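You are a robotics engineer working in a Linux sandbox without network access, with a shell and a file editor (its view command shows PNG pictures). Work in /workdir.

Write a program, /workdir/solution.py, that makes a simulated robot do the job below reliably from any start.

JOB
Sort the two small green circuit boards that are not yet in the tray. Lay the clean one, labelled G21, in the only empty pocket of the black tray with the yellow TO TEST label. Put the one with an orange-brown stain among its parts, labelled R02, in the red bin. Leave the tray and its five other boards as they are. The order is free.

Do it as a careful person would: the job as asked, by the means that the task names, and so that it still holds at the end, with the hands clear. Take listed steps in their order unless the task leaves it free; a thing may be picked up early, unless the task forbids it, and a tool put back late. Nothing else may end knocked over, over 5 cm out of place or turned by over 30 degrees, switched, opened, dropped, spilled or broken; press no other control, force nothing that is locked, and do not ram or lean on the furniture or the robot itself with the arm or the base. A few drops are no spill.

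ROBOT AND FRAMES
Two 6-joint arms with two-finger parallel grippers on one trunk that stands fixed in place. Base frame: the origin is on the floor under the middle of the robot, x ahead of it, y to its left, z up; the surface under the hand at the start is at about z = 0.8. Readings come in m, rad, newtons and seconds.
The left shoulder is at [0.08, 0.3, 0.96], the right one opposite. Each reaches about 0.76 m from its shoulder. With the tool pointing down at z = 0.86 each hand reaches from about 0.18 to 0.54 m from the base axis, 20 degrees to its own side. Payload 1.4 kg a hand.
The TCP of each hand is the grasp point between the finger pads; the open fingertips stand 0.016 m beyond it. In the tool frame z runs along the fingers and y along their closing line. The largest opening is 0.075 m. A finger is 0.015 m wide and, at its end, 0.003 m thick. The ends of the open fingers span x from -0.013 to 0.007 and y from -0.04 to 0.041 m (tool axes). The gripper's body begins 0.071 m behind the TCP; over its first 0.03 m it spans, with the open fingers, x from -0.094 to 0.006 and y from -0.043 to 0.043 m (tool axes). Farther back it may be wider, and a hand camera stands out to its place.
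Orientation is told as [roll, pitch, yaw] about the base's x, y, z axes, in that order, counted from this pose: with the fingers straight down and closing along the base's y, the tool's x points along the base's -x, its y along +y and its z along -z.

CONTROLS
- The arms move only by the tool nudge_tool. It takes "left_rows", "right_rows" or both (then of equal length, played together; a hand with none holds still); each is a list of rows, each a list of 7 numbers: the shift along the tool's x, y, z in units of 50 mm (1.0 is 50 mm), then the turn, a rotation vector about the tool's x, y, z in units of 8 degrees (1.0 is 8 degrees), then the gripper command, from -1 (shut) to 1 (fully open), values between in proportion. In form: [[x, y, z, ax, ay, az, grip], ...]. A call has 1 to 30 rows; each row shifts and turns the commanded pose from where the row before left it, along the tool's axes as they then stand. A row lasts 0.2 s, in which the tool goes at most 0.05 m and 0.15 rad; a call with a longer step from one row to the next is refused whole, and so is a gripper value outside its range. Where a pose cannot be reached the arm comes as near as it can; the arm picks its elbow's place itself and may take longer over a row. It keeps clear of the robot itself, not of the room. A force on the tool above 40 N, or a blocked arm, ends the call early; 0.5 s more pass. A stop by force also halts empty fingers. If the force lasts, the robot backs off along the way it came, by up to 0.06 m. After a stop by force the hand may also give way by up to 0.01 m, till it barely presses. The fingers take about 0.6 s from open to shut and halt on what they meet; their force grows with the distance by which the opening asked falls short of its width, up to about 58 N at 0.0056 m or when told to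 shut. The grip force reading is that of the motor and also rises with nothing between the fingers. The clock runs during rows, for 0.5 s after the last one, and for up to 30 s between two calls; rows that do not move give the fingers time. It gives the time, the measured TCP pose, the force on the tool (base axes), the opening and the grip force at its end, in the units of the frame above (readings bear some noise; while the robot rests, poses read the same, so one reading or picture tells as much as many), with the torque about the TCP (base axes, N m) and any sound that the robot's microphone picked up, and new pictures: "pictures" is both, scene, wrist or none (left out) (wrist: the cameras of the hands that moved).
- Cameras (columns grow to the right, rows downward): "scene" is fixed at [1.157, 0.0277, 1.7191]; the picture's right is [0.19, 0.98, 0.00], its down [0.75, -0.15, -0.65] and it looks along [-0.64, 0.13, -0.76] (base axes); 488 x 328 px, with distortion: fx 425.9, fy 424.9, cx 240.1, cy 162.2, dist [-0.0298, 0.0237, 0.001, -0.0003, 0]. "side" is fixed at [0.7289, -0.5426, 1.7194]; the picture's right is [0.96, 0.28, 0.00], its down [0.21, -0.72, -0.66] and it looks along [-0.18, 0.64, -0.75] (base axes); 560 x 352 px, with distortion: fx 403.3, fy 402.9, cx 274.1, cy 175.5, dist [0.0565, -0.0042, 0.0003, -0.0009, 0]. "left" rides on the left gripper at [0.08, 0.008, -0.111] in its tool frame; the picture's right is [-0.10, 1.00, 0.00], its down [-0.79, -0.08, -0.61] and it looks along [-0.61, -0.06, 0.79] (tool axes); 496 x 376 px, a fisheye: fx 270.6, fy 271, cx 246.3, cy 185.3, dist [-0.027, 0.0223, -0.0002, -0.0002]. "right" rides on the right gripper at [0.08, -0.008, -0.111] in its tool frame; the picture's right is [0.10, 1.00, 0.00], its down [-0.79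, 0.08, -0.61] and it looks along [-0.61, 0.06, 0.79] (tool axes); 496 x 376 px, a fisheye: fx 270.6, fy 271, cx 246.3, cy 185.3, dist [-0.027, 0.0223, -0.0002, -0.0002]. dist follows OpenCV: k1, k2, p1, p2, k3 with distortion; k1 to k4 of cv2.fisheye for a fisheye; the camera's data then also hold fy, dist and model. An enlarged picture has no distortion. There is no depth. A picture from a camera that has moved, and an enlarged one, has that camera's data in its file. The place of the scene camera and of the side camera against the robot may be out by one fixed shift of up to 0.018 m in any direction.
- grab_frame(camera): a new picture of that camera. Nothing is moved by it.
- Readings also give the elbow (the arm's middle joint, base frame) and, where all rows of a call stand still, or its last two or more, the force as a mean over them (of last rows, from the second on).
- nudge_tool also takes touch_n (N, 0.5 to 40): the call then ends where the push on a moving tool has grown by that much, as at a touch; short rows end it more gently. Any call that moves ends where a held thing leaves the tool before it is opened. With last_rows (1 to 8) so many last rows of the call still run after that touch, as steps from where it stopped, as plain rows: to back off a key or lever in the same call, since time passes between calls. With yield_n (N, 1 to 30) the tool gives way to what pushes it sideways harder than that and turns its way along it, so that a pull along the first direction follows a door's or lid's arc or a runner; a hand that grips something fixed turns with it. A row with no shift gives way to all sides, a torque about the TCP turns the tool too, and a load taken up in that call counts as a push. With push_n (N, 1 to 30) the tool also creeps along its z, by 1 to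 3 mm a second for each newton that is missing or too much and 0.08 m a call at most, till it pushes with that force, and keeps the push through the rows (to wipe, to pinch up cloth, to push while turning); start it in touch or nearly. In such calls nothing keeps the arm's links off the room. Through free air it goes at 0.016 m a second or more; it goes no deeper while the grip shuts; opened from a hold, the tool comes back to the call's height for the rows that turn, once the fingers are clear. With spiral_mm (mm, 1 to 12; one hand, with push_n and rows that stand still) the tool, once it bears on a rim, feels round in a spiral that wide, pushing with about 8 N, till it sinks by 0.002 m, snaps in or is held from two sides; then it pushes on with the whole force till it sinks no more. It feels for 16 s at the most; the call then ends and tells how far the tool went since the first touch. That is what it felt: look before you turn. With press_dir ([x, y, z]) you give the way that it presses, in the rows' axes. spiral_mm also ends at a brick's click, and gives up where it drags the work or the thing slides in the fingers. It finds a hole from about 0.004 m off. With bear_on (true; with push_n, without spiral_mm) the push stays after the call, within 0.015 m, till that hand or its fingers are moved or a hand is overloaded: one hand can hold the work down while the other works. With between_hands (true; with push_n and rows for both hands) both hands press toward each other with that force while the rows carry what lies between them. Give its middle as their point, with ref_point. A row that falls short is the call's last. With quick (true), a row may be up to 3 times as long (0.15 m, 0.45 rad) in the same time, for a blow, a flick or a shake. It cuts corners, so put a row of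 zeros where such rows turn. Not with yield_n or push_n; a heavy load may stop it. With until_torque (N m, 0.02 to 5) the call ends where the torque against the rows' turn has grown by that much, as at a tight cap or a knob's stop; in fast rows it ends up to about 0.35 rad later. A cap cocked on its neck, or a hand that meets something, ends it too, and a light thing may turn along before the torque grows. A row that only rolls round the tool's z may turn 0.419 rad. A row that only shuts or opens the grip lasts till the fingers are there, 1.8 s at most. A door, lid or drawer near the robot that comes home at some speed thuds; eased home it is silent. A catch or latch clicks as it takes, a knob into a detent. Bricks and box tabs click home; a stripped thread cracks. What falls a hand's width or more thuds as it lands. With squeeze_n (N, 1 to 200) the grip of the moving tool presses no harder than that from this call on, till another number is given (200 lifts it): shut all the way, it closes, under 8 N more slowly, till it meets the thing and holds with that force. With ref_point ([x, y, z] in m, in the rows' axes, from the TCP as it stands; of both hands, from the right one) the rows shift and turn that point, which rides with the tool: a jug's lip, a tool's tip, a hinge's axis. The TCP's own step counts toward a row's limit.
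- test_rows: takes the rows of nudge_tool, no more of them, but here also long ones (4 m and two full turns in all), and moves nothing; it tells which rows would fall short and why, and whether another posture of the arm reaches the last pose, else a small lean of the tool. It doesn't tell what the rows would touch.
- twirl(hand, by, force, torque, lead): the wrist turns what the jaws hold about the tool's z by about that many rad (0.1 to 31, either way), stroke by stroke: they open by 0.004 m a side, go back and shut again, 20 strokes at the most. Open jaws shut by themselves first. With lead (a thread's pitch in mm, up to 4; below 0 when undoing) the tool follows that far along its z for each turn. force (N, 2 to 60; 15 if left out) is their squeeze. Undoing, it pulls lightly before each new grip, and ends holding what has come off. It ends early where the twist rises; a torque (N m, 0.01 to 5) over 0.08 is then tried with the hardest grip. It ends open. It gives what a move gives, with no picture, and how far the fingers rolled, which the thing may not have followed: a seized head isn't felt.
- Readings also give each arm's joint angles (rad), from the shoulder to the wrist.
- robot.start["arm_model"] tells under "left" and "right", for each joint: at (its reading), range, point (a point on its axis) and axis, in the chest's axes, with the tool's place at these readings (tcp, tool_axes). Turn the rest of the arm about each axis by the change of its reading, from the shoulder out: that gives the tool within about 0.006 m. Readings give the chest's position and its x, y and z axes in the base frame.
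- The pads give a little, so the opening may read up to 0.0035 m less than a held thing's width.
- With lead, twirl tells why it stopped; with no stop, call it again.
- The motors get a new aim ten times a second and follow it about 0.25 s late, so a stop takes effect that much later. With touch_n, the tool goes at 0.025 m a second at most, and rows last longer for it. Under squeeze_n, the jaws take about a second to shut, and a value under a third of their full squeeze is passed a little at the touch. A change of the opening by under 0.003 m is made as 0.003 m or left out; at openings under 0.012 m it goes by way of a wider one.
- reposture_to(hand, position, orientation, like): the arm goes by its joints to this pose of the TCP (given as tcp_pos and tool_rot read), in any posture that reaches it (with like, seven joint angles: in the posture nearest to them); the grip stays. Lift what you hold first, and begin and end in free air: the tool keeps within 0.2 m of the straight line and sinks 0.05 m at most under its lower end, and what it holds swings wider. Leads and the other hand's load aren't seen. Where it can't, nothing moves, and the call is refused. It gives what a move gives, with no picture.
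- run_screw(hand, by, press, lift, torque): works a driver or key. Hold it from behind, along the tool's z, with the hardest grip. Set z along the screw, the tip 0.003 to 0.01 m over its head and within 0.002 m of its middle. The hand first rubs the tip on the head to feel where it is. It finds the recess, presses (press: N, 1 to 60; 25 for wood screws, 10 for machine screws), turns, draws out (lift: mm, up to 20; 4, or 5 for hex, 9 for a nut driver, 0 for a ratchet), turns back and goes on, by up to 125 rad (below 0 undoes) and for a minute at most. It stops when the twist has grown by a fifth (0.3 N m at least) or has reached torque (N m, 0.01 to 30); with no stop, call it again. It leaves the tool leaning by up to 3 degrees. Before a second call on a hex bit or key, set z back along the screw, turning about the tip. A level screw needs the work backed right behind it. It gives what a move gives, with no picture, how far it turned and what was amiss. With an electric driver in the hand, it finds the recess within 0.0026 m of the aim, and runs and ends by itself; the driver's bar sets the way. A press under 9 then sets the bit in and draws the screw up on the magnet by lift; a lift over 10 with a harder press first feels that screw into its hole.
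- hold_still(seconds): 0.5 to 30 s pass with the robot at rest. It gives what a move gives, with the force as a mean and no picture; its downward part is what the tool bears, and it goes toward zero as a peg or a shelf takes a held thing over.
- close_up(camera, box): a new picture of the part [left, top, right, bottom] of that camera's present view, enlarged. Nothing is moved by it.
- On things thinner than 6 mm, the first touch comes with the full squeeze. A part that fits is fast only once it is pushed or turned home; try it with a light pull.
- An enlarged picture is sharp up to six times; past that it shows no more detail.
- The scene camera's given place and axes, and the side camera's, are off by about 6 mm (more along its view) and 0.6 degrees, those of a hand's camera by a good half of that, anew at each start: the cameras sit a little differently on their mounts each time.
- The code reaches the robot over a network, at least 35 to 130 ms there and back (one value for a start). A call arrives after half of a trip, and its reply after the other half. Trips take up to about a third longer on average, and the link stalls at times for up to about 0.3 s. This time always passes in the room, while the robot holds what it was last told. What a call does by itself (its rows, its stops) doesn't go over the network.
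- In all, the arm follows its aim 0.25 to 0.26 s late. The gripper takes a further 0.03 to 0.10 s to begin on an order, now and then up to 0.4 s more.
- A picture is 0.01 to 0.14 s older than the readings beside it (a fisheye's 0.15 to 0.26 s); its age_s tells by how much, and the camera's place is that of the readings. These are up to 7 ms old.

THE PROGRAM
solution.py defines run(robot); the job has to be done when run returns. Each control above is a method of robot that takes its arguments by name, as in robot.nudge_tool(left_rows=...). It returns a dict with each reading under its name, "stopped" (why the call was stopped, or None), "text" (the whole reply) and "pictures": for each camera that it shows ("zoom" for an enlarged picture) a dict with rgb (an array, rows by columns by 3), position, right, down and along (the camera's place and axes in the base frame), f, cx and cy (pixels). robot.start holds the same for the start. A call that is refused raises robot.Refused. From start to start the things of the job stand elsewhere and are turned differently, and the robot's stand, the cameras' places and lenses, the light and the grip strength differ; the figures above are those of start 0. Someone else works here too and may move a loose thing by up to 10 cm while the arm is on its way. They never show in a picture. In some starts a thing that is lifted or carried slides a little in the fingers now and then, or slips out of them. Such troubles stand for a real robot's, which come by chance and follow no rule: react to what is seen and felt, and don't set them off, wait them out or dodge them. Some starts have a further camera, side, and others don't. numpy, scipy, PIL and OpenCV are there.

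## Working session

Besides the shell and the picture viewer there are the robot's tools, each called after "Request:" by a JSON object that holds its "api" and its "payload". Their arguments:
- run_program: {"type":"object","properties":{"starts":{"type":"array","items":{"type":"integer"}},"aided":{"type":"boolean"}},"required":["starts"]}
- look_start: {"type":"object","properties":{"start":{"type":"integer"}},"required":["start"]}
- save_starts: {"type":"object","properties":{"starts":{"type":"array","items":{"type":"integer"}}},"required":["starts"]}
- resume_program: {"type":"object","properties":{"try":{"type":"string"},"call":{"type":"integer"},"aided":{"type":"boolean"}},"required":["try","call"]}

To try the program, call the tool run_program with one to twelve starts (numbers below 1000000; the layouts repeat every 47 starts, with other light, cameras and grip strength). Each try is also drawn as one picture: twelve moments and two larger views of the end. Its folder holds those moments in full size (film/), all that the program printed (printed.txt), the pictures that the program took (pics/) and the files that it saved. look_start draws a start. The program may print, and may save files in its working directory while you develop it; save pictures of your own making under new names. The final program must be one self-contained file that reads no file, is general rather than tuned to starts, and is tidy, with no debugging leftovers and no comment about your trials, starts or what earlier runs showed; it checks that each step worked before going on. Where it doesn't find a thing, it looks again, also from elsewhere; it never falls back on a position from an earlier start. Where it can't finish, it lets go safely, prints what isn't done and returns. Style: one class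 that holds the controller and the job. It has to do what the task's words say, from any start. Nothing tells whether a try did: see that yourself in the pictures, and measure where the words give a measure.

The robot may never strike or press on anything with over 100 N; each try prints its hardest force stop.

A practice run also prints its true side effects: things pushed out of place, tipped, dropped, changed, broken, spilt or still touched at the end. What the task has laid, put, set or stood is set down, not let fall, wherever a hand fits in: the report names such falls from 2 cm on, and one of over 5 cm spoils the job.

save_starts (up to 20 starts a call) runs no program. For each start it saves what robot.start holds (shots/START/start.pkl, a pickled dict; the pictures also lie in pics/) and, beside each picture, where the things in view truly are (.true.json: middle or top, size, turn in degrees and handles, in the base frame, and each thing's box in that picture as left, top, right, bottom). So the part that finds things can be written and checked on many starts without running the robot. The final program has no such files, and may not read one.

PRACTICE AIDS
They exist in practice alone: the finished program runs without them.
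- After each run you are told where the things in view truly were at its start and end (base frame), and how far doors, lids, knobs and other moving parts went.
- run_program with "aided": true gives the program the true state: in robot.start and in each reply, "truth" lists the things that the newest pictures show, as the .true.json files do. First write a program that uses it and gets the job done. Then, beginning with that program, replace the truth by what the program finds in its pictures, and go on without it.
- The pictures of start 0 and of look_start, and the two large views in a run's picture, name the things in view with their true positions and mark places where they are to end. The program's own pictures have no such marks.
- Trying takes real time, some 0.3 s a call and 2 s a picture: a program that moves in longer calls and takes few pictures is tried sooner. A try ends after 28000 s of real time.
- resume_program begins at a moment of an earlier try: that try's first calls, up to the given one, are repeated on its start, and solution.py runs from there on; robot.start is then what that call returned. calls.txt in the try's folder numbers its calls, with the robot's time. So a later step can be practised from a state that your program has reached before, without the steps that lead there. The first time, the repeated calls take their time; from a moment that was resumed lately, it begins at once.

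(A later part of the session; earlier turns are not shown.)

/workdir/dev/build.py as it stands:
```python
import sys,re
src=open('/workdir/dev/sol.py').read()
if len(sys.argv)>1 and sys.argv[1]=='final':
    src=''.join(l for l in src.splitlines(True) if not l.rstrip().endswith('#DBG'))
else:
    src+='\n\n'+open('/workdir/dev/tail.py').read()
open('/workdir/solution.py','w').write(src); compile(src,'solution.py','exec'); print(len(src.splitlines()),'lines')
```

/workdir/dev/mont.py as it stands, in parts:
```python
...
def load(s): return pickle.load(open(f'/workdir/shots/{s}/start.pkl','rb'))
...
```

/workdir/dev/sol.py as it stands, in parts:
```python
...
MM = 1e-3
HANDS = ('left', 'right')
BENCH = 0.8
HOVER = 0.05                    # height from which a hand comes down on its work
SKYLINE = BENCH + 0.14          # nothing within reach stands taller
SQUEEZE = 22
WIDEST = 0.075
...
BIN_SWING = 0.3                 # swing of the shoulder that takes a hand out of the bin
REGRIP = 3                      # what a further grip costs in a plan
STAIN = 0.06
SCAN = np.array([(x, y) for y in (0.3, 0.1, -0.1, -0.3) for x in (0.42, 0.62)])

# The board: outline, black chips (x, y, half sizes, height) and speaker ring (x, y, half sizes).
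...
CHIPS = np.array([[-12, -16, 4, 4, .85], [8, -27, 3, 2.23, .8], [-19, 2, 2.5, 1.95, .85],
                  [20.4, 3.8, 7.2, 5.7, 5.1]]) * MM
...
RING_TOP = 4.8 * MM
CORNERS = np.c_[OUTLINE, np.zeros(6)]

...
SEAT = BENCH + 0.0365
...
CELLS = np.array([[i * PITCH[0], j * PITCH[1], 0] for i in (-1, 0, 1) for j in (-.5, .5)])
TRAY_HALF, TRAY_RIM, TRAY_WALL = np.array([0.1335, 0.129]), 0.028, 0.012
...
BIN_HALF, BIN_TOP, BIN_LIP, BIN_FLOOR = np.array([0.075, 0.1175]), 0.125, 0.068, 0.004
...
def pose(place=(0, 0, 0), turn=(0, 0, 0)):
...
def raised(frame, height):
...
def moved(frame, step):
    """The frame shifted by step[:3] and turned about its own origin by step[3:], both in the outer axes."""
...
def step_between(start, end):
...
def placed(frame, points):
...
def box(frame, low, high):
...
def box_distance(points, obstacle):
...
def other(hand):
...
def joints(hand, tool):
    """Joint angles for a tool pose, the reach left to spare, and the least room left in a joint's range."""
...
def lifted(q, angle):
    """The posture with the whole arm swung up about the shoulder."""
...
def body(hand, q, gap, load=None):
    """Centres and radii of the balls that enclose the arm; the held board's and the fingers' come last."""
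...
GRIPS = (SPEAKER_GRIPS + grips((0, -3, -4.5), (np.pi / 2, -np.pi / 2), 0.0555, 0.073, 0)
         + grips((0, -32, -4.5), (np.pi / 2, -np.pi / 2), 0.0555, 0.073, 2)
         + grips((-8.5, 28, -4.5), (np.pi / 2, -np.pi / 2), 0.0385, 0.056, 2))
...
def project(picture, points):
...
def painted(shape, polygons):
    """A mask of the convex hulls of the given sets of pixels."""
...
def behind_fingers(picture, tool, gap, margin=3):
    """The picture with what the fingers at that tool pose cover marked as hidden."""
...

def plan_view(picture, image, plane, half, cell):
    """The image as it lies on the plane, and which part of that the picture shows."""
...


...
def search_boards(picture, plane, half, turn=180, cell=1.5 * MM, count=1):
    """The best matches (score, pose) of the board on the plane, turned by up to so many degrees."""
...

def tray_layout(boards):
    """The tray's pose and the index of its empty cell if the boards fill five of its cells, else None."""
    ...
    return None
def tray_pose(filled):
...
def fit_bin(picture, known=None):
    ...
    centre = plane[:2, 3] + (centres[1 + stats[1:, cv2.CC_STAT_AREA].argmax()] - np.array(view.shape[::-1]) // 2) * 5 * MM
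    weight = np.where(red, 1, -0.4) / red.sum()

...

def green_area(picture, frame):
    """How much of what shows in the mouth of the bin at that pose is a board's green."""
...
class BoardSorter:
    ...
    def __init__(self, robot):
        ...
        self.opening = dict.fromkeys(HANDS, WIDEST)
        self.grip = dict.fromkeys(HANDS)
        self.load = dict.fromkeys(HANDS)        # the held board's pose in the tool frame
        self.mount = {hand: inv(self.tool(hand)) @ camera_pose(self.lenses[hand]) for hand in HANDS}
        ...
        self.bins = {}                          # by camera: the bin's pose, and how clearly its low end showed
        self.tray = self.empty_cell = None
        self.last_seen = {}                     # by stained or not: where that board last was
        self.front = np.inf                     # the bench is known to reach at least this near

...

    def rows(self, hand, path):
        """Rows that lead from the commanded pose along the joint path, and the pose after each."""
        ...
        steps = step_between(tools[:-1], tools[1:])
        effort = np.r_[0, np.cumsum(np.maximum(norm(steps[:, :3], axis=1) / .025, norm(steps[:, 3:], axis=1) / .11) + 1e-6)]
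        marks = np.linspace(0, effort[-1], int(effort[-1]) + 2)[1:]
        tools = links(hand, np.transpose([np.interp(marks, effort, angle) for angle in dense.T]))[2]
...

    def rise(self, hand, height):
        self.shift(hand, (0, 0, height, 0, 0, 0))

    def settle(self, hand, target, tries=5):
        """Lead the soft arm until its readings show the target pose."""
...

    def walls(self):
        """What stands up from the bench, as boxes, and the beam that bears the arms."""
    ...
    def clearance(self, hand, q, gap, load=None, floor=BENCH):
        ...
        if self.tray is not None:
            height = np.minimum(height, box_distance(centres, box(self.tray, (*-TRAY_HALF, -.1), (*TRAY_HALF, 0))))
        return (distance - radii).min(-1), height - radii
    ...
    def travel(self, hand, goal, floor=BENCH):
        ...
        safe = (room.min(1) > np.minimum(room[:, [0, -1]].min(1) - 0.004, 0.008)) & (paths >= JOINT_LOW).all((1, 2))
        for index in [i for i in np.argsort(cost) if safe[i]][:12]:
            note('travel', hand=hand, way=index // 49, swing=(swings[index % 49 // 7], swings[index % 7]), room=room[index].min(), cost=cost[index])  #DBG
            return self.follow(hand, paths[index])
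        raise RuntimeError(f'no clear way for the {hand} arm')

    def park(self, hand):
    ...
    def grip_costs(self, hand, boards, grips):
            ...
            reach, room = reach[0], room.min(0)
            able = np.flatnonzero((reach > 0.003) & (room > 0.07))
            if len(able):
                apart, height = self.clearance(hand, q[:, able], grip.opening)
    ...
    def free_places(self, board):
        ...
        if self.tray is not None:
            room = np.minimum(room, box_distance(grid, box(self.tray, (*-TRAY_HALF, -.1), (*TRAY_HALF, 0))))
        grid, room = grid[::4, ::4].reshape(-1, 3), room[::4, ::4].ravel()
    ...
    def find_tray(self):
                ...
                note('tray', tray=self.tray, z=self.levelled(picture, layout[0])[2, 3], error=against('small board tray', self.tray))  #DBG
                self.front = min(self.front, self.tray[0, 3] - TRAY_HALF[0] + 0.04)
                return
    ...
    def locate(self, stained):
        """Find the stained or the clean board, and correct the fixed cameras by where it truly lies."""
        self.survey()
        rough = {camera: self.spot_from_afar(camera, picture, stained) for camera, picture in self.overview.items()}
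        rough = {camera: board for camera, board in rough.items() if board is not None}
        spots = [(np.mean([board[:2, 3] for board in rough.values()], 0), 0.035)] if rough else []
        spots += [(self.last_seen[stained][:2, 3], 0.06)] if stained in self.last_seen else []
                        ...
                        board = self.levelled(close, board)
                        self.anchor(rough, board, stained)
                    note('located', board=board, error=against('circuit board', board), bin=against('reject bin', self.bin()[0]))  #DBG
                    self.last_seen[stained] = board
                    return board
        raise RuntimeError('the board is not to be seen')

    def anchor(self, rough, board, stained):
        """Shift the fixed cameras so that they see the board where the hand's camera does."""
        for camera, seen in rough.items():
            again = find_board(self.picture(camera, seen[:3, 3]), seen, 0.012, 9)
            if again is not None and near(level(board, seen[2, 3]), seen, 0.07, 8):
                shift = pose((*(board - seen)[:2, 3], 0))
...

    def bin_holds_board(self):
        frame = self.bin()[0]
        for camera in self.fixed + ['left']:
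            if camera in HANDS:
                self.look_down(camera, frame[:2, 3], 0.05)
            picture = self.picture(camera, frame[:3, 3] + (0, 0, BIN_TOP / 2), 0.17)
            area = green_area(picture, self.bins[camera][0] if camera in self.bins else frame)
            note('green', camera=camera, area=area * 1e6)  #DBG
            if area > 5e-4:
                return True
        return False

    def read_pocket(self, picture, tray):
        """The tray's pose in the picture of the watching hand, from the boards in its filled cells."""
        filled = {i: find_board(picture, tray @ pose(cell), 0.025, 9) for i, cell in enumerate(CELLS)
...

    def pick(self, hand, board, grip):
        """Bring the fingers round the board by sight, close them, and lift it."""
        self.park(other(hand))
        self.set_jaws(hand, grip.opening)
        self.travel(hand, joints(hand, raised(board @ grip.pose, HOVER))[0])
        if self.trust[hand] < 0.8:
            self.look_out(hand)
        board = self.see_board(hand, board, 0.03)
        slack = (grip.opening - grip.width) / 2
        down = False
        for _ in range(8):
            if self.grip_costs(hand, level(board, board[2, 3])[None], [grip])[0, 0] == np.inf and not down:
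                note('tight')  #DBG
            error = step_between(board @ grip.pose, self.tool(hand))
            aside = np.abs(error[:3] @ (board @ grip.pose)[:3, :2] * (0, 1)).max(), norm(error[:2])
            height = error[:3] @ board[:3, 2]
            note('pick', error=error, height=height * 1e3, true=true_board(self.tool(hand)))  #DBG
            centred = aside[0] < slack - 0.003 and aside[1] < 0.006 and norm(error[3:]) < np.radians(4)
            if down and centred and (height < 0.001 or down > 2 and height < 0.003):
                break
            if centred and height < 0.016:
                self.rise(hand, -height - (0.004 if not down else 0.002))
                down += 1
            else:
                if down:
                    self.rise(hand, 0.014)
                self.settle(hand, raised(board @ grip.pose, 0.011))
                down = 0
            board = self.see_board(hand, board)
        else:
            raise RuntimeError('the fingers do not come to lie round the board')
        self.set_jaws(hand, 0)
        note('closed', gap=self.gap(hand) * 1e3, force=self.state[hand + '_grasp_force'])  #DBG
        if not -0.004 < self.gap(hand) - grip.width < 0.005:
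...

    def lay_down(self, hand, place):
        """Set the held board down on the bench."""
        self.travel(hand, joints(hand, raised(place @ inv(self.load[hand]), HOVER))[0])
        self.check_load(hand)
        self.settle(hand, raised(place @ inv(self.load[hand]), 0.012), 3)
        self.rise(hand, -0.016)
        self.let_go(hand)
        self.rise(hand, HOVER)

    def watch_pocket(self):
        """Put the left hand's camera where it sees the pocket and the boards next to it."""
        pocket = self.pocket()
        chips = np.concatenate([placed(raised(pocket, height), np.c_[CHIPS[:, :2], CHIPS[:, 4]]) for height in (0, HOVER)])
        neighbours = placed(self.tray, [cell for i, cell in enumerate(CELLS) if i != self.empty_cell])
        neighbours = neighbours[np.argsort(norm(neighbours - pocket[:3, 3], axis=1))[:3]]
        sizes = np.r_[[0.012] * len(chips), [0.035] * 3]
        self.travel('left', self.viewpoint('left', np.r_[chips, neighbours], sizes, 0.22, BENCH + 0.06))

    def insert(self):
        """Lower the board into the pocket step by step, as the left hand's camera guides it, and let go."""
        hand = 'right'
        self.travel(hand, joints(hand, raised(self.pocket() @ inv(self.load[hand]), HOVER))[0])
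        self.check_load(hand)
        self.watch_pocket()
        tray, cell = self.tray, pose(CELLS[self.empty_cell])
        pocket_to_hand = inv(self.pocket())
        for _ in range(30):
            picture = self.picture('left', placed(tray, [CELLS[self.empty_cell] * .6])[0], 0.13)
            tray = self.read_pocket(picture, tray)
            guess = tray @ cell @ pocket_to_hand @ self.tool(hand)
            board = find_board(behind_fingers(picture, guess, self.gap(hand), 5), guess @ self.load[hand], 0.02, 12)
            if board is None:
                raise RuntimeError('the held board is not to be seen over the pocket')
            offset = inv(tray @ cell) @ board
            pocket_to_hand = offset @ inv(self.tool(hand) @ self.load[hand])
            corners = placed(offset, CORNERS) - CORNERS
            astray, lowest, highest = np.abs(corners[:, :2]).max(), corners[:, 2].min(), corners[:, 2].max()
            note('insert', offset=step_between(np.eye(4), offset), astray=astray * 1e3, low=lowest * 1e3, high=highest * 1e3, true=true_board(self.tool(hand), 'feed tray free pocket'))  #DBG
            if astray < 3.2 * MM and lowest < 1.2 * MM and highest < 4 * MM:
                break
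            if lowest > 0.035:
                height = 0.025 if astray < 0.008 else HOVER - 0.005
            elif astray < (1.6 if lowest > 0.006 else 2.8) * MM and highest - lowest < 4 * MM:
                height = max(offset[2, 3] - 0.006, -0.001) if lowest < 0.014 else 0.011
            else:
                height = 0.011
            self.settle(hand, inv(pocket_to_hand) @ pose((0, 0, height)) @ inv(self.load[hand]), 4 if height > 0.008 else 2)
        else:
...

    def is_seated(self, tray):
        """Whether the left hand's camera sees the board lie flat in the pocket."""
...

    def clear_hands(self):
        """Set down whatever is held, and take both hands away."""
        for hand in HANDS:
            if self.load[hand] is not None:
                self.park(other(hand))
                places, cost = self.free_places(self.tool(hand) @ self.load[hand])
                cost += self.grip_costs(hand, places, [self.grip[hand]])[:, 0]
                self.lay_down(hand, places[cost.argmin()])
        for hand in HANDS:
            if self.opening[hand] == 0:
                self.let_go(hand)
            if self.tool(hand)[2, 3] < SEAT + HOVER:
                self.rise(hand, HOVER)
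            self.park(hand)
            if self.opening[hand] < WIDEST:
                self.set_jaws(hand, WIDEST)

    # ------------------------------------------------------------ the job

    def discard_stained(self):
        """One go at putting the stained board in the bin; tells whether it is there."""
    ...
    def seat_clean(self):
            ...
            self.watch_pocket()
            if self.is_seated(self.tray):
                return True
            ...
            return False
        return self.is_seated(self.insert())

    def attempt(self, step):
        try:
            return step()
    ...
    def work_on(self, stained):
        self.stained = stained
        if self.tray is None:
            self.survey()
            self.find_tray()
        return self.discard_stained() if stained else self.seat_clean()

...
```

```bash
cd /workdir/dev; cp sol.py sol_v1.py; python - <<'E'
import re
s=open('sol.py').read()
def rep(a,b,n=1):
    global s
    assert s.count(a)==n,(s.count(a),a)
    s=s.replace(a,b)
def repfun(name,new,indent='    '):
    """replace def name ... up to the next def/comment at the same indent"""
    global s
    m=re.search(r'^'+indent+r'def '+name+r'\(.*?(?=^\n+'+(indent if indent else '')+r'(def |# -|class )|^\n\ndef )',s,re.S|re.M)
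    assert m,name
    s=s[:m.start()]+new.lstrip('\n')+s[m.end():]

rep("STAIN = 0.06\n","STAIN = 0.06\nJOINT_PLAY = 0.028              # more than a joint's command can reverse before the joint follows\n")

repfun('green_area','''
def covered_floor(picture, frame):
    """The area of the bin's floor that shows through its mouth and is not red."""
    corners = [BIN_HALF * (i, j) - np.multiply(0.012, (i, j)) for i in (-1, 1) for j in (-1, 1)]
    floor = placed(frame, [(x, y, BIN_FLOOR) for x, y in corners])
    mouth = placed(frame, [(x, y, BIN_TOP if y > 0 else BIN_LIP) for x, y in corners])
    covered = ~redness(picture) & (picture['hidden'] == 0)
    for outline in (floor, mouth):
        covered &= painted(covered.shape, [project(picture, outline)]) > 0
    return covered.sum() * (norm(picture['pose'][:3, 3] - frame[:3, 3]) / picture['f']) ** 2
''','')

rep('''def tray_layout(boards):''','''def looks_alike(before, after, board):
    """Whether the board's plain end looks the same in both pictures."""
    views = [plan_view(picture, picture['grey'], board @ pose((0, -.02, 0)), (.026, .02), MM)[0].ravel()
             for picture in (before, after)]
    return np.corrcoef(views)[0, 1] > 0.6


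def tray_layout(boards):''')

rep('''        self.grip = dict.fromkeys(HANDS)
''','''        self.lag = dict.fromkeys(HANDS, 0)      # how far the joints trailed their command in the last approach
        self.grip = dict.fromkeys(HANDS)
''')
rep('''        self.last_seen = {} ''','''        self.stained = True                     # which board is being worked on
        self.last_seen = {} ''')
rep('def rows(self, hand, path):','def rows(self, hand, path, pace):')
rep('''        effort = np.r_[0, np.cumsum(np.maximum(norm(steps[:, :3], axis=1) / .025, norm(steps[:, 3:], axis=1) / .11) + 1e-6)]
''','''        effort = np.maximum(norm(steps[:, :3], axis=1) / 0.025, norm(steps[:, 3:], axis=1) / 0.11) / pace
        effort = np.r_[0, np.cumsum(effort + 1e-6)]
''')
repfun('follow','''
    def follow(self, hand, path, pace=1):
        rows, tools = self.rows(hand, path, pace)
        for first in range(0, len(rows), 30):
            self.send(hand, rows[first:first + 30], tools[first:first + 30][-1])
''')
repfun('shift','@@')
s=s.replace('@@\n','')
repfun('rise','''
    def rise(self, hand, height):
        self.follow(hand, [joints(hand, raised(self.command[hand], height))[0]], 1 if height > 0 else 0.2)
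''')
repfun('settle','''
    def approach(self, hand, target):
        """Come down on the target. The soft joints trail their command alike each time they come from one side."""
        if self.tool(hand)[2, 3] < target[2, 3] - 0.003:
            self.rise(hand, target[2, 3] - self.command[hand][2, 3])
        goal = joints(hand, target)[0]
        back = joints(hand, raised(target, 0.008))[0] - goal
        self.follow(hand, [goal + self.lag[hand] + back + np.where(back < -1e-4, -JOINT_PLAY, JOINT_PLAY)])
        self.follow(hand, [goal + self.lag[hand]], 0.2)
        self.lag[hand] = np.clip(self.posture(hand) - joints(hand, self.tool(hand))[0], -0.04, 0.04)
        note('approach', err=step_between(target, self.tool(hand)), lag=self.lag[hand] * 1e3)  #DBG
''')
rep('''        for index in [i for i in np.argsort(cost) if safe[i]][:12]:
            note('travel', hand=hand, way=index // 49, swing=(swings[index % 49 // 7], swings[index % 7]), room=room[index].min(), cost=cost[index])  #DBG
            return self.follow(hand, paths[index])
        raise RuntimeError(f'no clear way for the {hand} arm')
''','''        if not safe.any():
            raise RuntimeError(f'no clear way for the {hand} arm')
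        best = np.where(safe, cost, np.inf).argmin()
        note('travel', hand=hand, way=best // 49, swing=(swings[best % 49 // 7], swings[best % 7]), room=room[best].min(), cost=cost[best])  #DBG
        self.follow(hand, paths[best])
''')
rep('''    def walls(self):''','''    def neighbours(self):
        """The filled cells in the pocket's row and column."""
        return [i for i, cell in enumerate(CELLS) if (cell != CELLS[self.empty_cell]).sum() == 1]

    def tray_distance(self, points):
        return box_distance(points, box(self.tray, (*-TRAY_HALF, -.1), (*TRAY_HALF, 0)))

    def walls(self):''')
rep("box_distance(centres, box(self.tray, (*-TRAY_HALF, -.1), (*TRAY_HALF, 0)))","self.tray_distance(centres)")
rep("box_distance(grid, box(self.tray, (*-TRAY_HALF, -.1), (*TRAY_HALF, 0)))","self.tray_distance(grid)")
rep('''            able = np.flatnonzero((reach > 0.003) & (room > 0.07))
''','''            sunk = (self.tray_distance(boards[:, :3, 3]) < 0.02) & (grip.width > 0.03)
            able = np.flatnonzero((reach > 0.003) & (room > 0.07) & ~sunk)
''')
rep('''        self.survey()
        rough = {''','''        rough = {''')
rep('''        for camera, seen in rough.items():
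            again = find_board(self.picture(camera, seen[:3, 3]), seen, 0.012, 9)
            if again''','''        for camera, seen in rough.items():
            again = None if self.trust[camera] == 1 else find_board(self.picture(camera, seen[:3, 3]), seen, 0.012, 9)
            if again''')
s=s.replace('self.anchor(rough, board, stained)','self.anchor(rough, board)').replace('def anchor(self, rough, board, stained)','def anchor(self, rough, board)')
repfun('bin_holds_board','''
    def bin_holds_board(self):
        """Whether something lies in the bin, by the latest survey or else by a look from above."""
        note('covered', area={c: covered_floor(p, self.bins[c][0]) * 1e6 for c, p in self.overview.items() if c in self.bins})  #DBG
        if any(covered_floor(picture, self.bins[camera][0]) > BOARD_AREA / 5
               for camera, picture in self.overview.items() if camera in self.bins):
            return True
        frame = self.bin()[0]
        self.look_down('left', frame[:2, 3], 0.07)
        picture = self.picture('left', frame[:3, 3] + (0, 0, BIN_TOP / 2), 0.19)
        fit = fit_bin(picture)
        note('covered', area=fit and covered_floor(picture, fit[0]) * 1e6)  #DBG
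        return fit is not None and covered_floor(picture, fit[0]) > BOARD_AREA / 5
''')
rep("CORNERS = np.c_","BOARD_AREA = 0.0042\nCORNERS = np.c_")
repfun('read_pocket','''
    def tray_picture(self):
        return self.picture('left', placed(self.tray, [CELLS[self.empty_cell] * .3])[0], 0.16)

    def read_pocket(self):
        """The pocket's pose as the watching hand's camera has it, from the boards in line with it."""
        picture = self.tray_picture()
        boards = {}
        for i in self.neighbours():
            guess = search_boards(picture, self.tray @ pose(CELLS[i]), (0.035, 0.035), 9)[0][1]
            boards[i] = find_board(self.picture('left', guess[:3, 3], 0.065), guess, 0.008, 9)
        if any(board is None for board in boards.values()):
            self.tray_lost = True
            raise RuntimeError('the tray is not where it was')
        tray = tray_pose(boards)
        note('cells', rest={i: step_between(pose(CELLS[i]), inv(tray) @ b) for i, b in boards.items()}, off=step_between(self.tray, tray))  #DBG
        return tray @ pose(CELLS[self.empty_cell]), picture, list(boards.values())
''')
rep('''        self.tray = self.empty_cell = None
''','''        self.tray = self.empty_cell = None
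        self.tray_lost = True
''')
rep('''                self.front = min(self.front, self.tray[0, 3]''','''                self.tray_lost = False
                self.front = min(self.front, self.tray[0, 3]''')
repfun('pick','''
    def pick(self, hand, board, grip):
        """Bring the fingers round the board by sight, close them, and lift it."""
        self.park(other(hand))
        self.set_jaws(hand, grip.opening)
        self.travel(hand, joints(hand, raised(board @ grip.pose, HOVER))[0])
        if self.trust[hand] < 0.8:
            self.look_out(hand)
        board, height = self.see_board(hand, board, 0.03), np.inf
        for _ in range(8):
            target = board @ grip.pose
            error = step_between(target, self.tool(hand))
            height, before = error[:3] @ board[:3, 2], height
            note('pick', error=error, height=height * 1e3, true=true_board(self.tool(hand)))  #DBG
            centred = (abs(error[:3] @ target[:3, 1]) < (grip.opening - grip.width) / 2 - 0.003
                       and norm(error[:2]) < 0.006 and norm(error[3:]) < np.radians(4))
            if centred and (height < 1.3 * MM or before - 0.5 * MM < height < 3 * MM):
                break
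            if centred and height < 0.018:
                self.rise(hand, -height - 0.003)
            else:
                self.approach(hand, raised(target, 0.013))
            board = self.see_board(hand, board)
        else:
            raise RuntimeError('the fingers do not come to lie round the board')
        self.set_jaws(hand, 0)
        note('closed', gap=self.gap(hand) * 1e3, force=self.state[hand + '_grasp_force'])  #DBG
        if not -0.004 < self.gap(hand) - grip.width < 0.005:
            raise RuntimeError('the fingers missed the board')
        self.grip[hand], self.load[hand] = grip, inv(self.tool(hand)) @ board
        self.rise(hand, HOVER)
        self.check_load(hand)
''')
repfun('lay_down','''
    def lay_down(self, hand, place):
        """Set the held board down on the bench."""
        self.travel(hand, joints(hand, raised(place @ inv(self.load[hand]), HOVER))[0])
        self.attempt(lambda: self.check_load(hand))
        self.approach(hand, raised(place @ inv(self.load[hand]), 0.015))
        self.rise(hand, place[2, 3] - (self.tool(hand) @ self.load[hand])[2, 3] - 0.002)
        self.let_go(hand)
        self.rise(hand, HOVER)
''')
repfun('watch_pocket','''
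    def watch_pocket(self):
        """Put the left hand's camera where it sees the pocket and the boards in line with it."""
        chips = [placed(raised(self.pocket(), height), np.c_[CHIPS[:, :2], CHIPS[:, 4]]) for height in (0, HOVER)]
        points = np.concatenate([*chips, placed(self.tray, CELLS[self.neighbours()])])
        sizes = np.r_[[0.012] * 2 * len(CHIPS), [0.035] * 3]
        self.travel('left', self.viewpoint('left', points, sizes, 0.22, BENCH + 0.06))

    def sight_load(self, pocket, aim):
        """Where the right arm's readings put the pocket, by how the left hand's camera sees the held board over it."""
        tool = pocket @ inv(aim) @ self.tool('right')
        guess = tool @ self.load['right']
        picture = behind_fingers(self.picture('left', guess[:3, 3], 0.07), tool, self.gap('right'), 8)
        board = find_board(picture, guess, 0.02, 12)
        if board is None:
            raise RuntimeError('the held board is not to be seen over the pocket')
        note('sight', offset=step_between(np.eye(4), inv(pocket) @ board), true=true_board(self.tool('right'), 'feed tray free pocket'))  #DBG
        return self.tool('right') @ self.load['right'] @ inv(board) @ pocket

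    def offsets(self, aim):
        """How far the held board's corners are from their places: the most sideways, and the most upward."""
        corners = placed(inv(aim) @ self.tool('right') @ self.load['right'], CORNERS) - CORNERS
        return np.abs(corners[:, :2]).max(), corners[:, 2].max()
''')
repfun('insert','''
    def insert(self):
        """Line the board up just over the pocket as the left hand's camera guides it, lower it in, and let go."""
        hand, aim = 'right', self.pocket()
        self.travel(hand, joints(hand, raised(aim @ inv(self.load[hand]), HOVER))[0])
        self.check_load(hand)
        self.watch_pocket()
        for _ in range(4):
            pocket, picture, neighbours = self.read_pocket()
            aim = self.sight_load(pocket, aim)
            for step, height in enumerate([0.025] + [0.012] * 6):
                self.approach(hand, aim @ pose((0, 0, height)) @ inv(self.load[hand]))
                aim = moved(aim, step_between(aim, self.sight_load(pocket, aim)) * (0.6 if step else 1))
                note('lined', offsets=np.array(self.offsets(aim)) * 1e3, aim=aim)  #DBG
                if step and self.offsets(aim)[0] < (1 + 0.2 * step) * MM:
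                    break
            latest = self.tray_picture()
            if any(looks_alike(picture, latest, board) for board in neighbours):
                self.rise(hand, aim[2, 3] - (self.tool(hand) @ self.load[hand])[2, 3])
                aside, above = self.offsets(self.sight_load(pocket, aim))
                note('down', aside=aside * 1e3, above=above * 1e3, lead=step_between(self.tool(hand), self.command[hand]))  #DBG
                if aside < 3.5 * MM and above < 4.5 * MM:
                    self.let_go(hand, 0.008)
                    self.rise(hand, HOVER)
                    return
            self.rise(hand, aim[2, 3] + HOVER - (self.command[hand] @ self.load[hand])[2, 3])
            self.check_load(hand)
        raise RuntimeError('the board does not go into the pocket')
''')
repfun('is_seated','''
    def is_seated(self):
        """Whether the watching hand's camera sees the board lie flat in the pocket."""
        pocket = self.read_pocket()[0]
        board = find_board(self.picture('left', pocket[:3, 3], 0.07), pocket, 0.015, 12)
        if board is None:
            return False
        corners = np.abs(placed(inv(pocket) @ board, CORNERS) - CORNERS)
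        note('seated', offset=step_between(np.eye(4), inv(pocket) @ board), worst=corners.max(0) * 1e3, true=true_board(board, 'feed tray free pocket'))  #DBG
        return corners[:, :2].max() < 4.5 * MM and corners[:, 2].max() < 3.5 * MM
''')
repfun('clear_hands','''
    def clear_hands(self):
        """Set down whatever is held, and take both hands away."""
        for hand in HANDS:
            if self.load[hand] is None and self.opening[hand] == 0:
                self.let_go(hand)
            if self.tool(hand)[2, 3] < SEAT + HOVER:
                self.rise(hand, HOVER)
        for hand in HANDS:
            if self.load[hand] is not None:
                self.park(other(hand))
                self.overview = {camera: self.picture(camera) for camera in self.fixed}
                places, cost = self.free_places(self.tool(hand) @ self.load[hand])
                cost += self.grip_costs(hand, places, [self.grip[hand]])[:, 0]
                self.lay_down(hand, places[cost.argmin()])
        for hand in HANDS:
            self.park(hand)
            if self.opening[hand] < WIDEST:
                self.set_jaws(hand, WIDEST)
''')
repfun('discard_stained','''
    def enter_bin(self, hand):
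        """Lower the held board into the bin, and start again whenever the bin turns out to have been moved."""
        for _ in range(3):
            posture = self.release_posture(hand)
            self.travel(hand, lifted(posture, BIN_SWING))
            for swing in (BIN_SWING / 2, 0, None):
                if self.bin_has_moved():
                    break
                if swing is None:
                    return posture
                self.follow(hand, [lifted(posture, swing)], 0.6)
            self.follow(hand, [lifted(posture, BIN_SWING)])
        raise RuntimeError('the bin does not stay in place')

    def discard_stained(self):
        """One go at putting the stained board in the bin; tells whether it is there."""
        if True in self.last_seen and self.bin_holds_board():
            return True
        board = self.locate(True)
        costs = {hand: self.grip_costs(hand, board[None], GRIPS)[0] for hand in HANDS}
        hand = 'left' if costs['left'].min() < np.inf else 'right'
        note('grip', hand=hand, cost=costs[hand].min(), grip=describe(GRIPS[costs[hand].argmin()]))  #DBG
        if costs[hand].min() == np.inf:
            raise RuntimeError('no grip reaches the stained board')
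        self.pick(hand, board, GRIPS[costs[hand].argmin()])
        posture = self.enter_bin(hand)
        note('released', true=true_board(self.tool(hand), 'reject bin'), lead=step_between(self.tool(hand), self.command[hand]))  #DBG
        self.let_go(hand)
        self.follow(hand, [lifted(posture, BIN_SWING)])
        self.survey()
        return self.bin_holds_board()
''')
rep('''                    self.last_seen[stained] = board
''','''                    self.last_seen[stained] = board
                    self.front = min(self.front, board[0, 3] + (0 if stained else 0.05))
''')
rep("            if self.is_seated(self.tray):","            if self.is_seated():")
rep('''        return self.is_seated(self.insert())
''','''        self.insert()
        self.park(hand)
        return self.is_seated()
''')
rep('''        if self.tray is None:
            self.survey()
            self.find_tray()
''','''        self.survey()
        if self.tray_lost:
            self.find_tray()
''')
rep("SQUEEZE = 22","SQUEEZE = 35")
open('sol.py','w').write(s)
E
cd ..; python dev/build.py; diff dev/sol_v1.py dev/sol.py | grep -c '^[<>]'; grep -n "def shift\|@@\|self.settle\|self.shift" dev/sol.py; sed -n '/def follow/,/def set_jaws/p' dev/sol.py
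```

```text
1317 lines
334
    def follow(self, hand, path, pace=1):
        rows, tools = self.rows(hand, path, pace)
        for first in range(0, len(rows), 30):
            self.send(hand, rows[first:first + 30], tools[first:first + 30][-1])

    def rise(self, hand, height):
        self.follow(hand, [joints(hand, raised(self.command[hand], height))[0]], 1 if height > 0 else 0.2)

    def approach(self, hand, target):
        """Come down on the target. The soft joints trail their command alike each time they come from one side."""
        if self.tool(hand)[2, 3] < target[2, 3] - 0.003:
            self.rise(hand, target[2, 3] - self.command[hand][2, 3])
        goal = joints(hand, target)[0]
        back = joints(hand, raised(target, 0.008))[0] - goal
        self.follow(hand, [goal + self.lag[hand] + back + np.where(back < -1e-4, -JOINT_PLAY, JOINT_PLAY)])
        self.follow(hand, [goal + self.lag[hand]], 0.2)
        self.lag[hand] = np.clip(self.posture(hand) - joints(hand, self.tool(hand))[0], -0.04, 0.04)
        note('approach', err=step_between(target, self.tool(hand)), lag=self.lag[hand] * 1e3)  #DBG

    def set_jaws(self, hand, opening):
```

```bash
cd /workdir/dev; cat > ed.py <<'E'
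import re
s=open('/workdir/dev/sol.py').read()
def rep(a,b,n=1):
    global s
    assert s.count(a)==n,(s.count(a),a)
    s=s.replace(a,b)
def repfun(name,new,indent='    '):
    global s
    m=re.search(r'^'+indent+r'def '+name+r'\(.*?(?=^\n+'+indent+r'(def |# -|class |[A-Z_]+[, ])|^\n\ndef )',s,re.S|re.M)
    assert m,name
    s=s[:m.start()]+new.lstrip('\n')+s[m.end():]
def done():
    compile(s,'sol.py','exec'); open('/workdir/dev/sol.py','w').write(s)
    import os; os.system('python /workdir/dev/build.py')
E
python - <<'E'
from ed import *
rep('''                    self.front = min(self.front, board[0, 3] + (0 if stained else 0.05))
''','')
rep('''        board = self.locate(True)
''','''        board = self.locate(True)
        self.front = min(self.front, board[0, 3])
''')
rep('''def plan_view(''','''def behind_balls(picture, centres, radii):
    """The picture with what the balls cover marked as hidden."""
    hidden = picture['hidden'].copy()
    sizes = radii * picture['f'] / norm(centres - picture['pose'][:3, 3], axis=1)
    for pixel, size in zip(project(picture, centres), sizes):
        cv2.circle(hidden, pixel.astype(int).tolist(), int(size) + 2, 1, -1)
    return dict(picture, hidden=hidden)


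def plan_view(''')
rep("weight = np.where(red, 1, -0.4) / red.sum()","weight = np.where(red, 1, -0.4 * (picture['hidden'] == 0)) / red.sum()")
repfun('bin_has_moved','''
    def bin_has_moved(self, hand):
        """Look past the arm whether the bin still stands where it did, and if not, take in its new pose."""
        arm = body(hand, self.posture(hand), self.gap(hand), self.load[hand])
        fits = {camera: fit_bin(behind_balls(self.picture(camera), *arm), self.bins[camera][0])
                for camera in self.fixed if camera in self.bins}
        fits = {camera: fit for camera, fit in fits.items() if fit}
        self.bins = fits or self.bins
        return bool(fits)
''')
rep("self.bin_has_moved():","self.bin_has_moved(hand):")
done()
E
```

```text
1327 lines
```

Request:
{"api": "run_program", "payload": {"starts": [3,2], "aided": true}}

```text
start 3: the program ran to its end; ended at 125 s after 97 calls; force stops 0; side effects: none; picture: runs/009_start3/film.png
truly, at the start (base frame, m): circuit board middle [0.3, -0.015, 0.808], turned -109.0 degrees; feed tray free pocket top [0.378, -0.198, 0.832], turned 180.0 degrees; circuit board middle [0.338, 0.255, 0.805], turned -92.0 degrees; reject bin middle [0.629, 0.154, 0.862], turned 43.0 degrees; circuit board middle [0.379, -0.302, 0.837], turned 180.0 degrees; circuit board middle [0.452, -0.301, 0.837], turned -180.0 degrees; small board tray middle [0.452, -0.25, 0.832], turned 180.0 degrees; circuit board middle [0.452, -0.198, 0.837], turned 180.0 degrees; circuit board middle [0.525, -0.301, 0.837], turned -180.0 degrees; circuit board middle [0.526, -0.199, 0.837], turned 180.0 degrees; nest brush middle [0.67, 0.43, 0.824], turned -168.0 degrees; rework mat middle [0.362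, 0.0, 0.801], turned 180.0 degrees; near tester start button middle [0.552, -0.682, 0.931], slid to -0.0 (shut 0.0, open 0.004); near tester power switch middle [0.616, -0.673, 0.936], turned to 90.0 degrees (shut 0.0, open 90.0)
truly, at the end (base frame, m): circuit board middle [0.378, -0.199, 0.837], turned -180.0 degrees; feed tray free pocket top [0.378, -0.2, 0.832], turned -180.0 degrees; circuit board middle [0.619, 0.154, 0.809], turned -39.0 degrees; reject bin middle [0.629, 0.154, 0.863], turned 43.0 degrees; circuit board middle [0.379, -0.303, 0.837], turned -180.0 degrees; circuit board middle [0.452, -0.303, 0.837], turned -180.0 degrees; small board tray middle [0.452, -0.251, 0.832], turned -180.0 degrees; near tester start button middle [0.552, -0.682, 0.931], slid to -0.0 (shut 0.0, open 0.004); circuit board middle [0.526, -0.302, 0.837], turned -179.0 degrees; circuit board middle [0.452, -0.199, 0.837], turned 180.0 degrees; near tester reset button middle [0.552, -0.728, 0.931], slid to -0.0 (shut 0.0, open 0.004); near tester power switch middle [0.616, -0.673, 0.936], turned to 90.0 degrees (shut 0.0, open 90.0); circuit board middle [0.526, -0.2, 0.837], turned 180.0 degrees
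truly, parts that move: near tester start button slides from 0 (shut) to 4 (open) mm: -0 at the start, -0 to -0 on the way, -0 at the end; near tester power switch turns from 0 (shut) to 90 (open) degrees: 90 at the start, 90 to 90 on the way, 90 at the end; near tester reset button slides from 0 (shut) to 4 (open) mm: -0 at the start, -0 to -0 on the way, -0 at the end
calls 98 pictures 55 real 194 s cpu 24

start 2: the program ran to its end; ended at 179 s after 128 calls; force stops 0; side effects: none; picture: runs/009_start2/film.png
truly, at the start (base frame, m): circuit board middle [0.58, -0.081, 0.808], turned -118.0 degrees; feed tray free pocket top [0.546, -0.248, 0.832], turned 180.0 degrees; circuit board middle [0.441, 0.13, 0.805], turned -117.0 degrees; reject bin middle [0.747, 0.222, 0.862], turned -69.0 degrees; circuit board middle [0.547, -0.352, 0.837], turned 180.0 degrees; small board tray middle [0.62, -0.3, 0.832], turned 180.0 degrees; circuit board middle [0.62, -0.351, 0.837], turned -180.0 degrees; circuit board middle [0.62, -0.248, 0.837], turned 180.0 degrees; rework mat middle [0.53, -0.05, 0.801], turned -180.0 degrees; circuit board middle [0.693, -0.351, 0.837], turned -180.0 degrees; circuit board middle [0.694, -0.249, 0.837], turned 180.0 degrees; nest brush middle [0.77, 0.43, 0.824], turned -168.0 degrees
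truly, at the end (base frame, m): circuit board middle [0.547, -0.25, 0.837], turned -180.0 degrees; feed tray free pocket top [0.546, -0.25, 0.832], turned -180.0 degrees; circuit board middle [0.754, 0.213, 0.809], turned -178.0 degrees; reject bin middle [0.747, 0.222, 0.863], turned -69.0 degrees; circuit board middle [0.547, -0.353, 0.837], turned -180.0 degrees; circuit board middle [0.62, -0.353, 0.837], turned -180.0 degrees
truly, parts that move: near tester start button slides from 0 (shut) to 4 (open) mm: -0 at the start, -0 to -0 on the way, -0 at the end; near tester power switch turns from 0 (shut) to 90 (open) degrees: 90 at the start, 90 to 90 on the way, 90 at the end; near tester reset button slides from 0 (shut) to 4 (open) mm: -0 at the start, -0 to -0 on the way, -0 at the end; spray bottle trigger turns from 0 (shut) to 20 (open) degrees: -0 at the start, -0 to -0 on the way, -0 at the end; tray clamp air switch turns from 0 (shut) to 90 (open) degrees: 0 at the start, 0 to 0 on the way, 0 at the end; main switch turns from 0 (shut) to 90 (open) degrees: 90 at the start, 90 to 90 on the way, 90 at the end
calls 129 pictures 67 real 257 s cpu 32
```

```bash
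cd /workdir; cat > dev/nt.sh <<'E'
#!/bin/bash
# condensed notes of a run
grep -v -e ' find ' -e ' bin best' -e ' afar ' -e ' anchor ' -e ' posture ' -e ' close stain' ${2:+-e "$2"} /workdir/runs/$1/notes.txt | cut -c1-230
E
chmod +x dev/nt.sh; dev/nt.sh 009_start3 ' travel '; echo; dev/nt.sh 009_start2 ' travel '
```

```text
  9 fingers hand=right share=0.545 correction=[-4.09 -1.24 1.69]
 14 tray spot=[0.454 -0.255] n=5 layout=<0.4410 -0.2438 0.8298 y-179.0 t3.8> cell=4
 14 tray tray=<0.4541 -0.2461 0.8365 y-179.0 t0.0> z=0.833 error=(2.1 3.9 4.5|0.0 0.0 1.0)
 19 fingers hand=left share=0.985 correction=[5.63 -1.46 -3.44]
 22 located board=<0.3358 0.2533 0.8060 y-91.9 t0.0> error=(-2.2 -1.7 1.0|-0.0 -0.0 0.1) bin=(-6.9 3.3 -62.0|0.0 0.0 -1.7)
 22 grip hand=left cost=0 grip=edge-0:-90 lean 0
 25 pick error=(1.8 -0.3 56.6|0.3 -1.9 -0.1) height=56.6 true=[338. 255. 805.] y-92.0 t0
 27 approach err=(1.7 -1.0 2.9|0.5 -0.7 0.4) lag=(-6420.4 9507.3 2706.7|-115.0 -546.0 -770.6)
 28 pick error=(0.3 -3.0 15.3|1.0 -0.5 -0.2) height=15.2 true=[338. 255. 805.] y-92.0 t0
 30 pick error=(1.0 -3.4 2.6|0.8 -0.8 -0.1) height=2.54 true=[338. 255. 805.] y-92.0 t0
 32 pick error=(1.1 -3.2 2.1|-0.0 -0.6 -0.3) height=2.08 true=[338. 255. 805.] y-92.0 t0
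 33 closed gap=55 force=31
 35 load off=(-0.1 -1.8 -1.1|-1.0 -0.7 -0.2) gap=55
 35 release z=0.0216 tilt=24.3 apart=0.0157 inside=0.0277
 44 released true=[-12.3   7.4 -26. ] y-49.0 t26 lead=(-0.6 -0.3 -4.6|0.1 0.2 0.1)
 49 covered area={scene:4.09e+03 side:4.18e+03}
 56 fingers hand=right share=1 correction=[-4.48 -1.14 2.55]
 58 located board=<0.3020 -0.0174 0.8068 y-107.8 t0.0> error=(2.0 -2.4 -1.2|-0.0 0.0 1.2) bin=(0.6 -4.6 -63.0|0.0 0.0 -1.0)
 58 plan costs=[1] hand=right grip=speaker+0 lean 0 n=666
 61 pick error=(1.7 8.1 53.3|3.6 -2.6 -0.5) height=53.7 true=[300. -15. 808.] y-109.0 t0
 63 approach err=(0.4 1.6 5.1|0.2 -0.9 -0.1) lag=(-5504.4 13796.4 -660.8|-7.5 -574.2 -423.1)
 64 pick error=(-1.9 0.9 17.8|0.2 -1.4 0.2) height=17.7 true=[300. -15. 808.] y-109.0 t0
 66 pick error=(-2.3 0.5 1.4|0.2 -1.3 0.1) height=1.34 true=[300. -15. 808.] y-109.0 t0
 68 pick error=(-2.3 0.5 1.4|0.2 -1.2 0.1) height=1.35 true=[300. -15. 808.] y-109.0 t0
 69 closed gap=23.5 force=31.3
 71 load off=(-0.3 -0.5 -0.6|-0.9 -0.8 -0.5) gap=23.5
 73 load off=(-0.3 -0.5 -0.7|-0.9 -0.7 -0.5) gap=23.5
 78 cells rest={0:(-0.2 0.3 -0.2|0.6 0.0 -0.4) 2:(0.3 -0.7 0.4|0.2 -0.1 -0.3) 5:(-0.2 0.5 -0.3|0.5 -0.5 -0.2)} off=(-2.4 -1.2 -1.7|-0.7 2.6 -0.0)
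 79 sight offset=(-3.1 -5.7 52.9|0.5 6.9 0.2) true=[-3. -6. 59.] y-180.0 t5
 81 approach err=(1.0 -0.6 0.3|-0.1 0.2 0.3) lag=(-4577.4 7624.4 9495.5|-419.0 -657.7 -72.0)
 82 sight offset=(2.1 0.6 24.3|-0.1 -1.3 0.4) true=[ 2.  1. 30.] y-179.0 t2
 82 lined offsets=[2.37 25] aim=<0.3748 -0.2006 0.8379 y-178.9 t5.2>
 84 approach err=(-0.1 0.1 0.1|0.1 -0.1 -0.2) lag=(-3996.2 10218.3 6401.5|-266.3 -592.8 -278.6)
 85 sight offset=(1.0 -0.5 12.1|0.3 0.3 -0.3) true=[ 1.  0. 18.] y-180.0 t1
 85 lined offsets=[0.797 12.3] aim=<0.3754 -0.2008 0.8379 y-178.9 t5.4>
 88 sight offset=(0.4 -0.1 0.5|-0.1 -0.2 -0.1) true=[0. 0. 6.] y-180.0 t1
 88 down aside=0.526 above=0.617 lead=(-2.7 0.1 -4.8|0.5 0.8 -0.0)
 95 cells rest={0:(0.1 0.3 -0.1|0.3 -0.1 -0.4) 2:(0.1 -0.6 0.2|0.2 -0.4 -0.3) 5:(-0.3 0.3 -0.2|0.4 -0.3 -0.2)} off=(-2.5 -2.1 -1.4|-0.6 2.6 0.2)
 96 seated offset=(0.5 -0.4 -0.2|0.5 -0.4 -0.2) worst=[0.637 0.452 0.816] true=[ 0. -1.  5.] y-180.0 t0

  9 fingers hand=right share=0.515 correction=[3.16 1.73 -8.47]
 14 tray spot=[0.622 -0.321] n=5 layout=<0.6236 -0.3065 0.8396 y179.6 t2.4> cell=4
 14 tray tray=<0.6235 -0.2989 0.8365 y179.6 t0.0> z=0.84 error=(3.5 1.1 4.5|0.0 0.0 -0.4)
 19 fingers hand=left share=0.636 correction=[2.91 1.09 -0.597]
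 22 located board=<0.4414 0.1330 0.8045 y-119.8 t0.0> error=(0.4 3.0 -0.5|-0.0 -0.0 -2.8) bin=(0.4 5.3 -62.0|0.0 0.0 -0.2)
 22 grip hand=left cost=0 grip=edge-0:-90 lean 0
 25 fingers hand=left share=1 correction=[2.86 1.15 -0.729]
 26 pick error=(-0.2 5.9 53.5|-0.0 -0.6 1.0) height=53.6 true=[441. 130. 805.] y-117.0 t0
 28 approach err=(0.7 -0.6 4.5|0.0 -0.8 0.2) lag=(-2443.4 16167.5 -8267.1|316.0 -355.0 -331.8)
 29 pick error=(-0.6 -2.0 17.9|0.2 -0.7 -0.1) height=17.9 true=[441. 130. 805.] y-117.0 t0
 31 pick error=(1.5 -2.6 0.7|0.0 -0.8 -0.2) height=0.638 true=[441. 130. 805.] y-117.0 t0
 32 closed gap=55.1 force=33
 34 load off=(-0.2 -2.8 -0.1|-0.9 -0.1 -0.1) gap=55.1
 34 release z=0.0533 tilt=47.3 apart=0.0171 inside=0.0266
 43 released true=[ 0.6 -1.3  0. ] y-169.0 t47 lead=(0.4 -0.3 -4.6|0.2 0.3 0.0)
 48 covered area={scene:4.74e+03 side:967}
 55 fingers hand=right share=0.682 correction=[3.62 1.65 -8.78]
 56 located board=<0.5902 -0.0717 0.8048 y-119.4 t0.0> error=(10.2 9.3 -3.2|-0.0 0.0 -1.4) bin=(0.7 5.0 -63.0|0.0 0.0 -0.2)
 56 plan costs=[inf 20 9.23] hand=right grip=edge0:-90 lean 40 place=<0.4900 -0.0600 0.8045 y-140.0 t0.0> n=900
 59 fingers hand=right share=0.697 correction=[3.42 1.74 -8.55]
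 60 pick error=(9.6 8.0 50.3|3.2 -0.2 -0.1) height=50.6 true=[580. -81. 808.] y-118.0 t0
 62 approach err=(1.4 3.1 7.4|0.2 -1.3 -0.3) lag=(-6330.5 13355.9 -2878.0|381.5 -666.4 -480.4)
 63 pick error=(0.7 5.0 20.3|0.2 -1.2 -0.1) height=20.4 true=[580. -81. 808.] y-118.0 t0
 65 approach err=(-1.2 -1.2 -1.4|-0.1 0.7 0.2) lag=(-3834.6 9970.2 1747.3|-204.4 -274.7 -286.8)
 66 pick error=(-1.0 -1.6 12.1|-0.3 0.7 -0.0) height=12 true=[580. -81. 808.] y-118.0 t0
 68 pick error=(-0.2 -1.5 1.3|-0.2 0.6 0.1) height=1.26 true=[580. -81. 808.] y-118.0 t0
 69 closed gap=55.1 force=33.6
 71 load off=(-0.2 -2.0 -0.4|0.0 -0.1 -0.0) gap=55.1
 73 load off=(-0.2 -1.8 -0.6|-0.0 0.1 -0.1) gap=55.1
 75 approach err=(-1.4 -0.1 -0.4|0.1 0.2 0.0) lag=(-4490.0 13507.7 -5667.2|-109.3 -83.1 -320.2)
 87 fingers hand=right share=0.727 correction=[3.7 1.59 -8.83]
 88 located board=<0.4935 -0.0513 0.8041 y-140.5 t0.0> error=(8.5 7.7 -3.9|-0.0 0.0 -1.5) bin=(1.0 4.9 -63.0|0.0 0.0 0.1)
 88 plan costs=[1.68] hand=right grip=speaker+0 lean 20 n=900
 91 fingers hand=right share=0.727 correction=[3.26 1.71 -7.85]
 92 pick error=(7.8 6.0 49.5|2.7 -0.5 -0.5) height=49.7 true=[485. -59. 808.] y-139.0 t0
 94 approach err=(3.2 -0.1 2.6|0.0 -0.8 -0.1) lag=(-3303.2 17017.6 -3657.2|304.5 -398.6 -251.7)
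 95 pick error=(2.7 0.9 15.7|-0.2 -0.8 0.0) height=15.8 true=[485. -59. 808.] y-139.0 t0
 97 pick error=(2.4 0.2 0.7|0.0 -0.9 -0.0) height=0.757 true=[485. -59. 808.] y-139.0 t0
 98 closed gap=23.8 force=31.1
100 load off=(2.4 -0.1 -0.6|0.0 -0.7 -0.2) gap=23.8
102 load off=(2.6 -0.1 -0.5|0.0 -0.8 -0.1) gap=23.8
108 cells rest={0:(0.2 0.1 -0.4|0.5 0.0 -0.5) 2:(0.0 -0.1 0.6|0.5 0.1 -0.5) 5:(-0.3 0.1 -0.3|0.4 0.1 -0.1)} off=(-2.5 -7.6 8.5|0.1 -2.3 -1.5)
109 sight offset=(-0.6 -1.1 57.7|-1.6 3.1 1.2) true=[-1. -0. 64.] y-179.0 t3
111 approach err=(-1.1 -1.2 -4.0|-0.2 0.6 0.3) lag=(-1706.3 7990.2 -2060.1|124.6 -402.6 123.1)
112 sight offset=(2.2 2.5 20.4|0.1 -0.8 0.0) true=[ 2.  3. 27.] y-180.0 t1
112 lined offsets=[2.55 20.8] aim=<0.5471 -0.2491 0.8364 y179.1 t2.5>
114 approach err=(0.6 0.8 3.4|-0.1 -0.4 -0.0) lag=(-4117.4 14013.9 -62.2|20.5 -568.6 8.5)
115 sight offset=(-0.7 -0.6 14.9|0.2 0.2 -0.1) true=[-1. -0. 22.] y-180.0 t0
115 lined offsets=[0.718 15.3] aim=<0.5471 -0.2489 0.8367 y179.2 t2.4>
118 sight offset=(-0.1 0.1 -0.7|-0.0 0.4 -0.1) true=[-1.  1.  6.] y-180.0 t1
118 down aside=0.145 above=-0.5 lead=(-0.8 0.4 -5.3|0.3 0.3 -0.0)
125 cells rest={0:(0.4 0.3 0.1|0.1 -0.4 -0.4) 2:(-0.1 -0.3 -0.1|0.2 -0.5 -0.3) 5:(-0.3 0.1 -0.1|0.0 -0.4 0.0)} off=(-2.3 -8.2 8.2|-0.3 -2.7 -1.4)
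126 seated offset=(-0.4 0.0 0.2|0.1 -0.5 -0.1) worst=[0.512 0.0742 0.533] true=[-1.  0.  5.] y-180.0 t0
```

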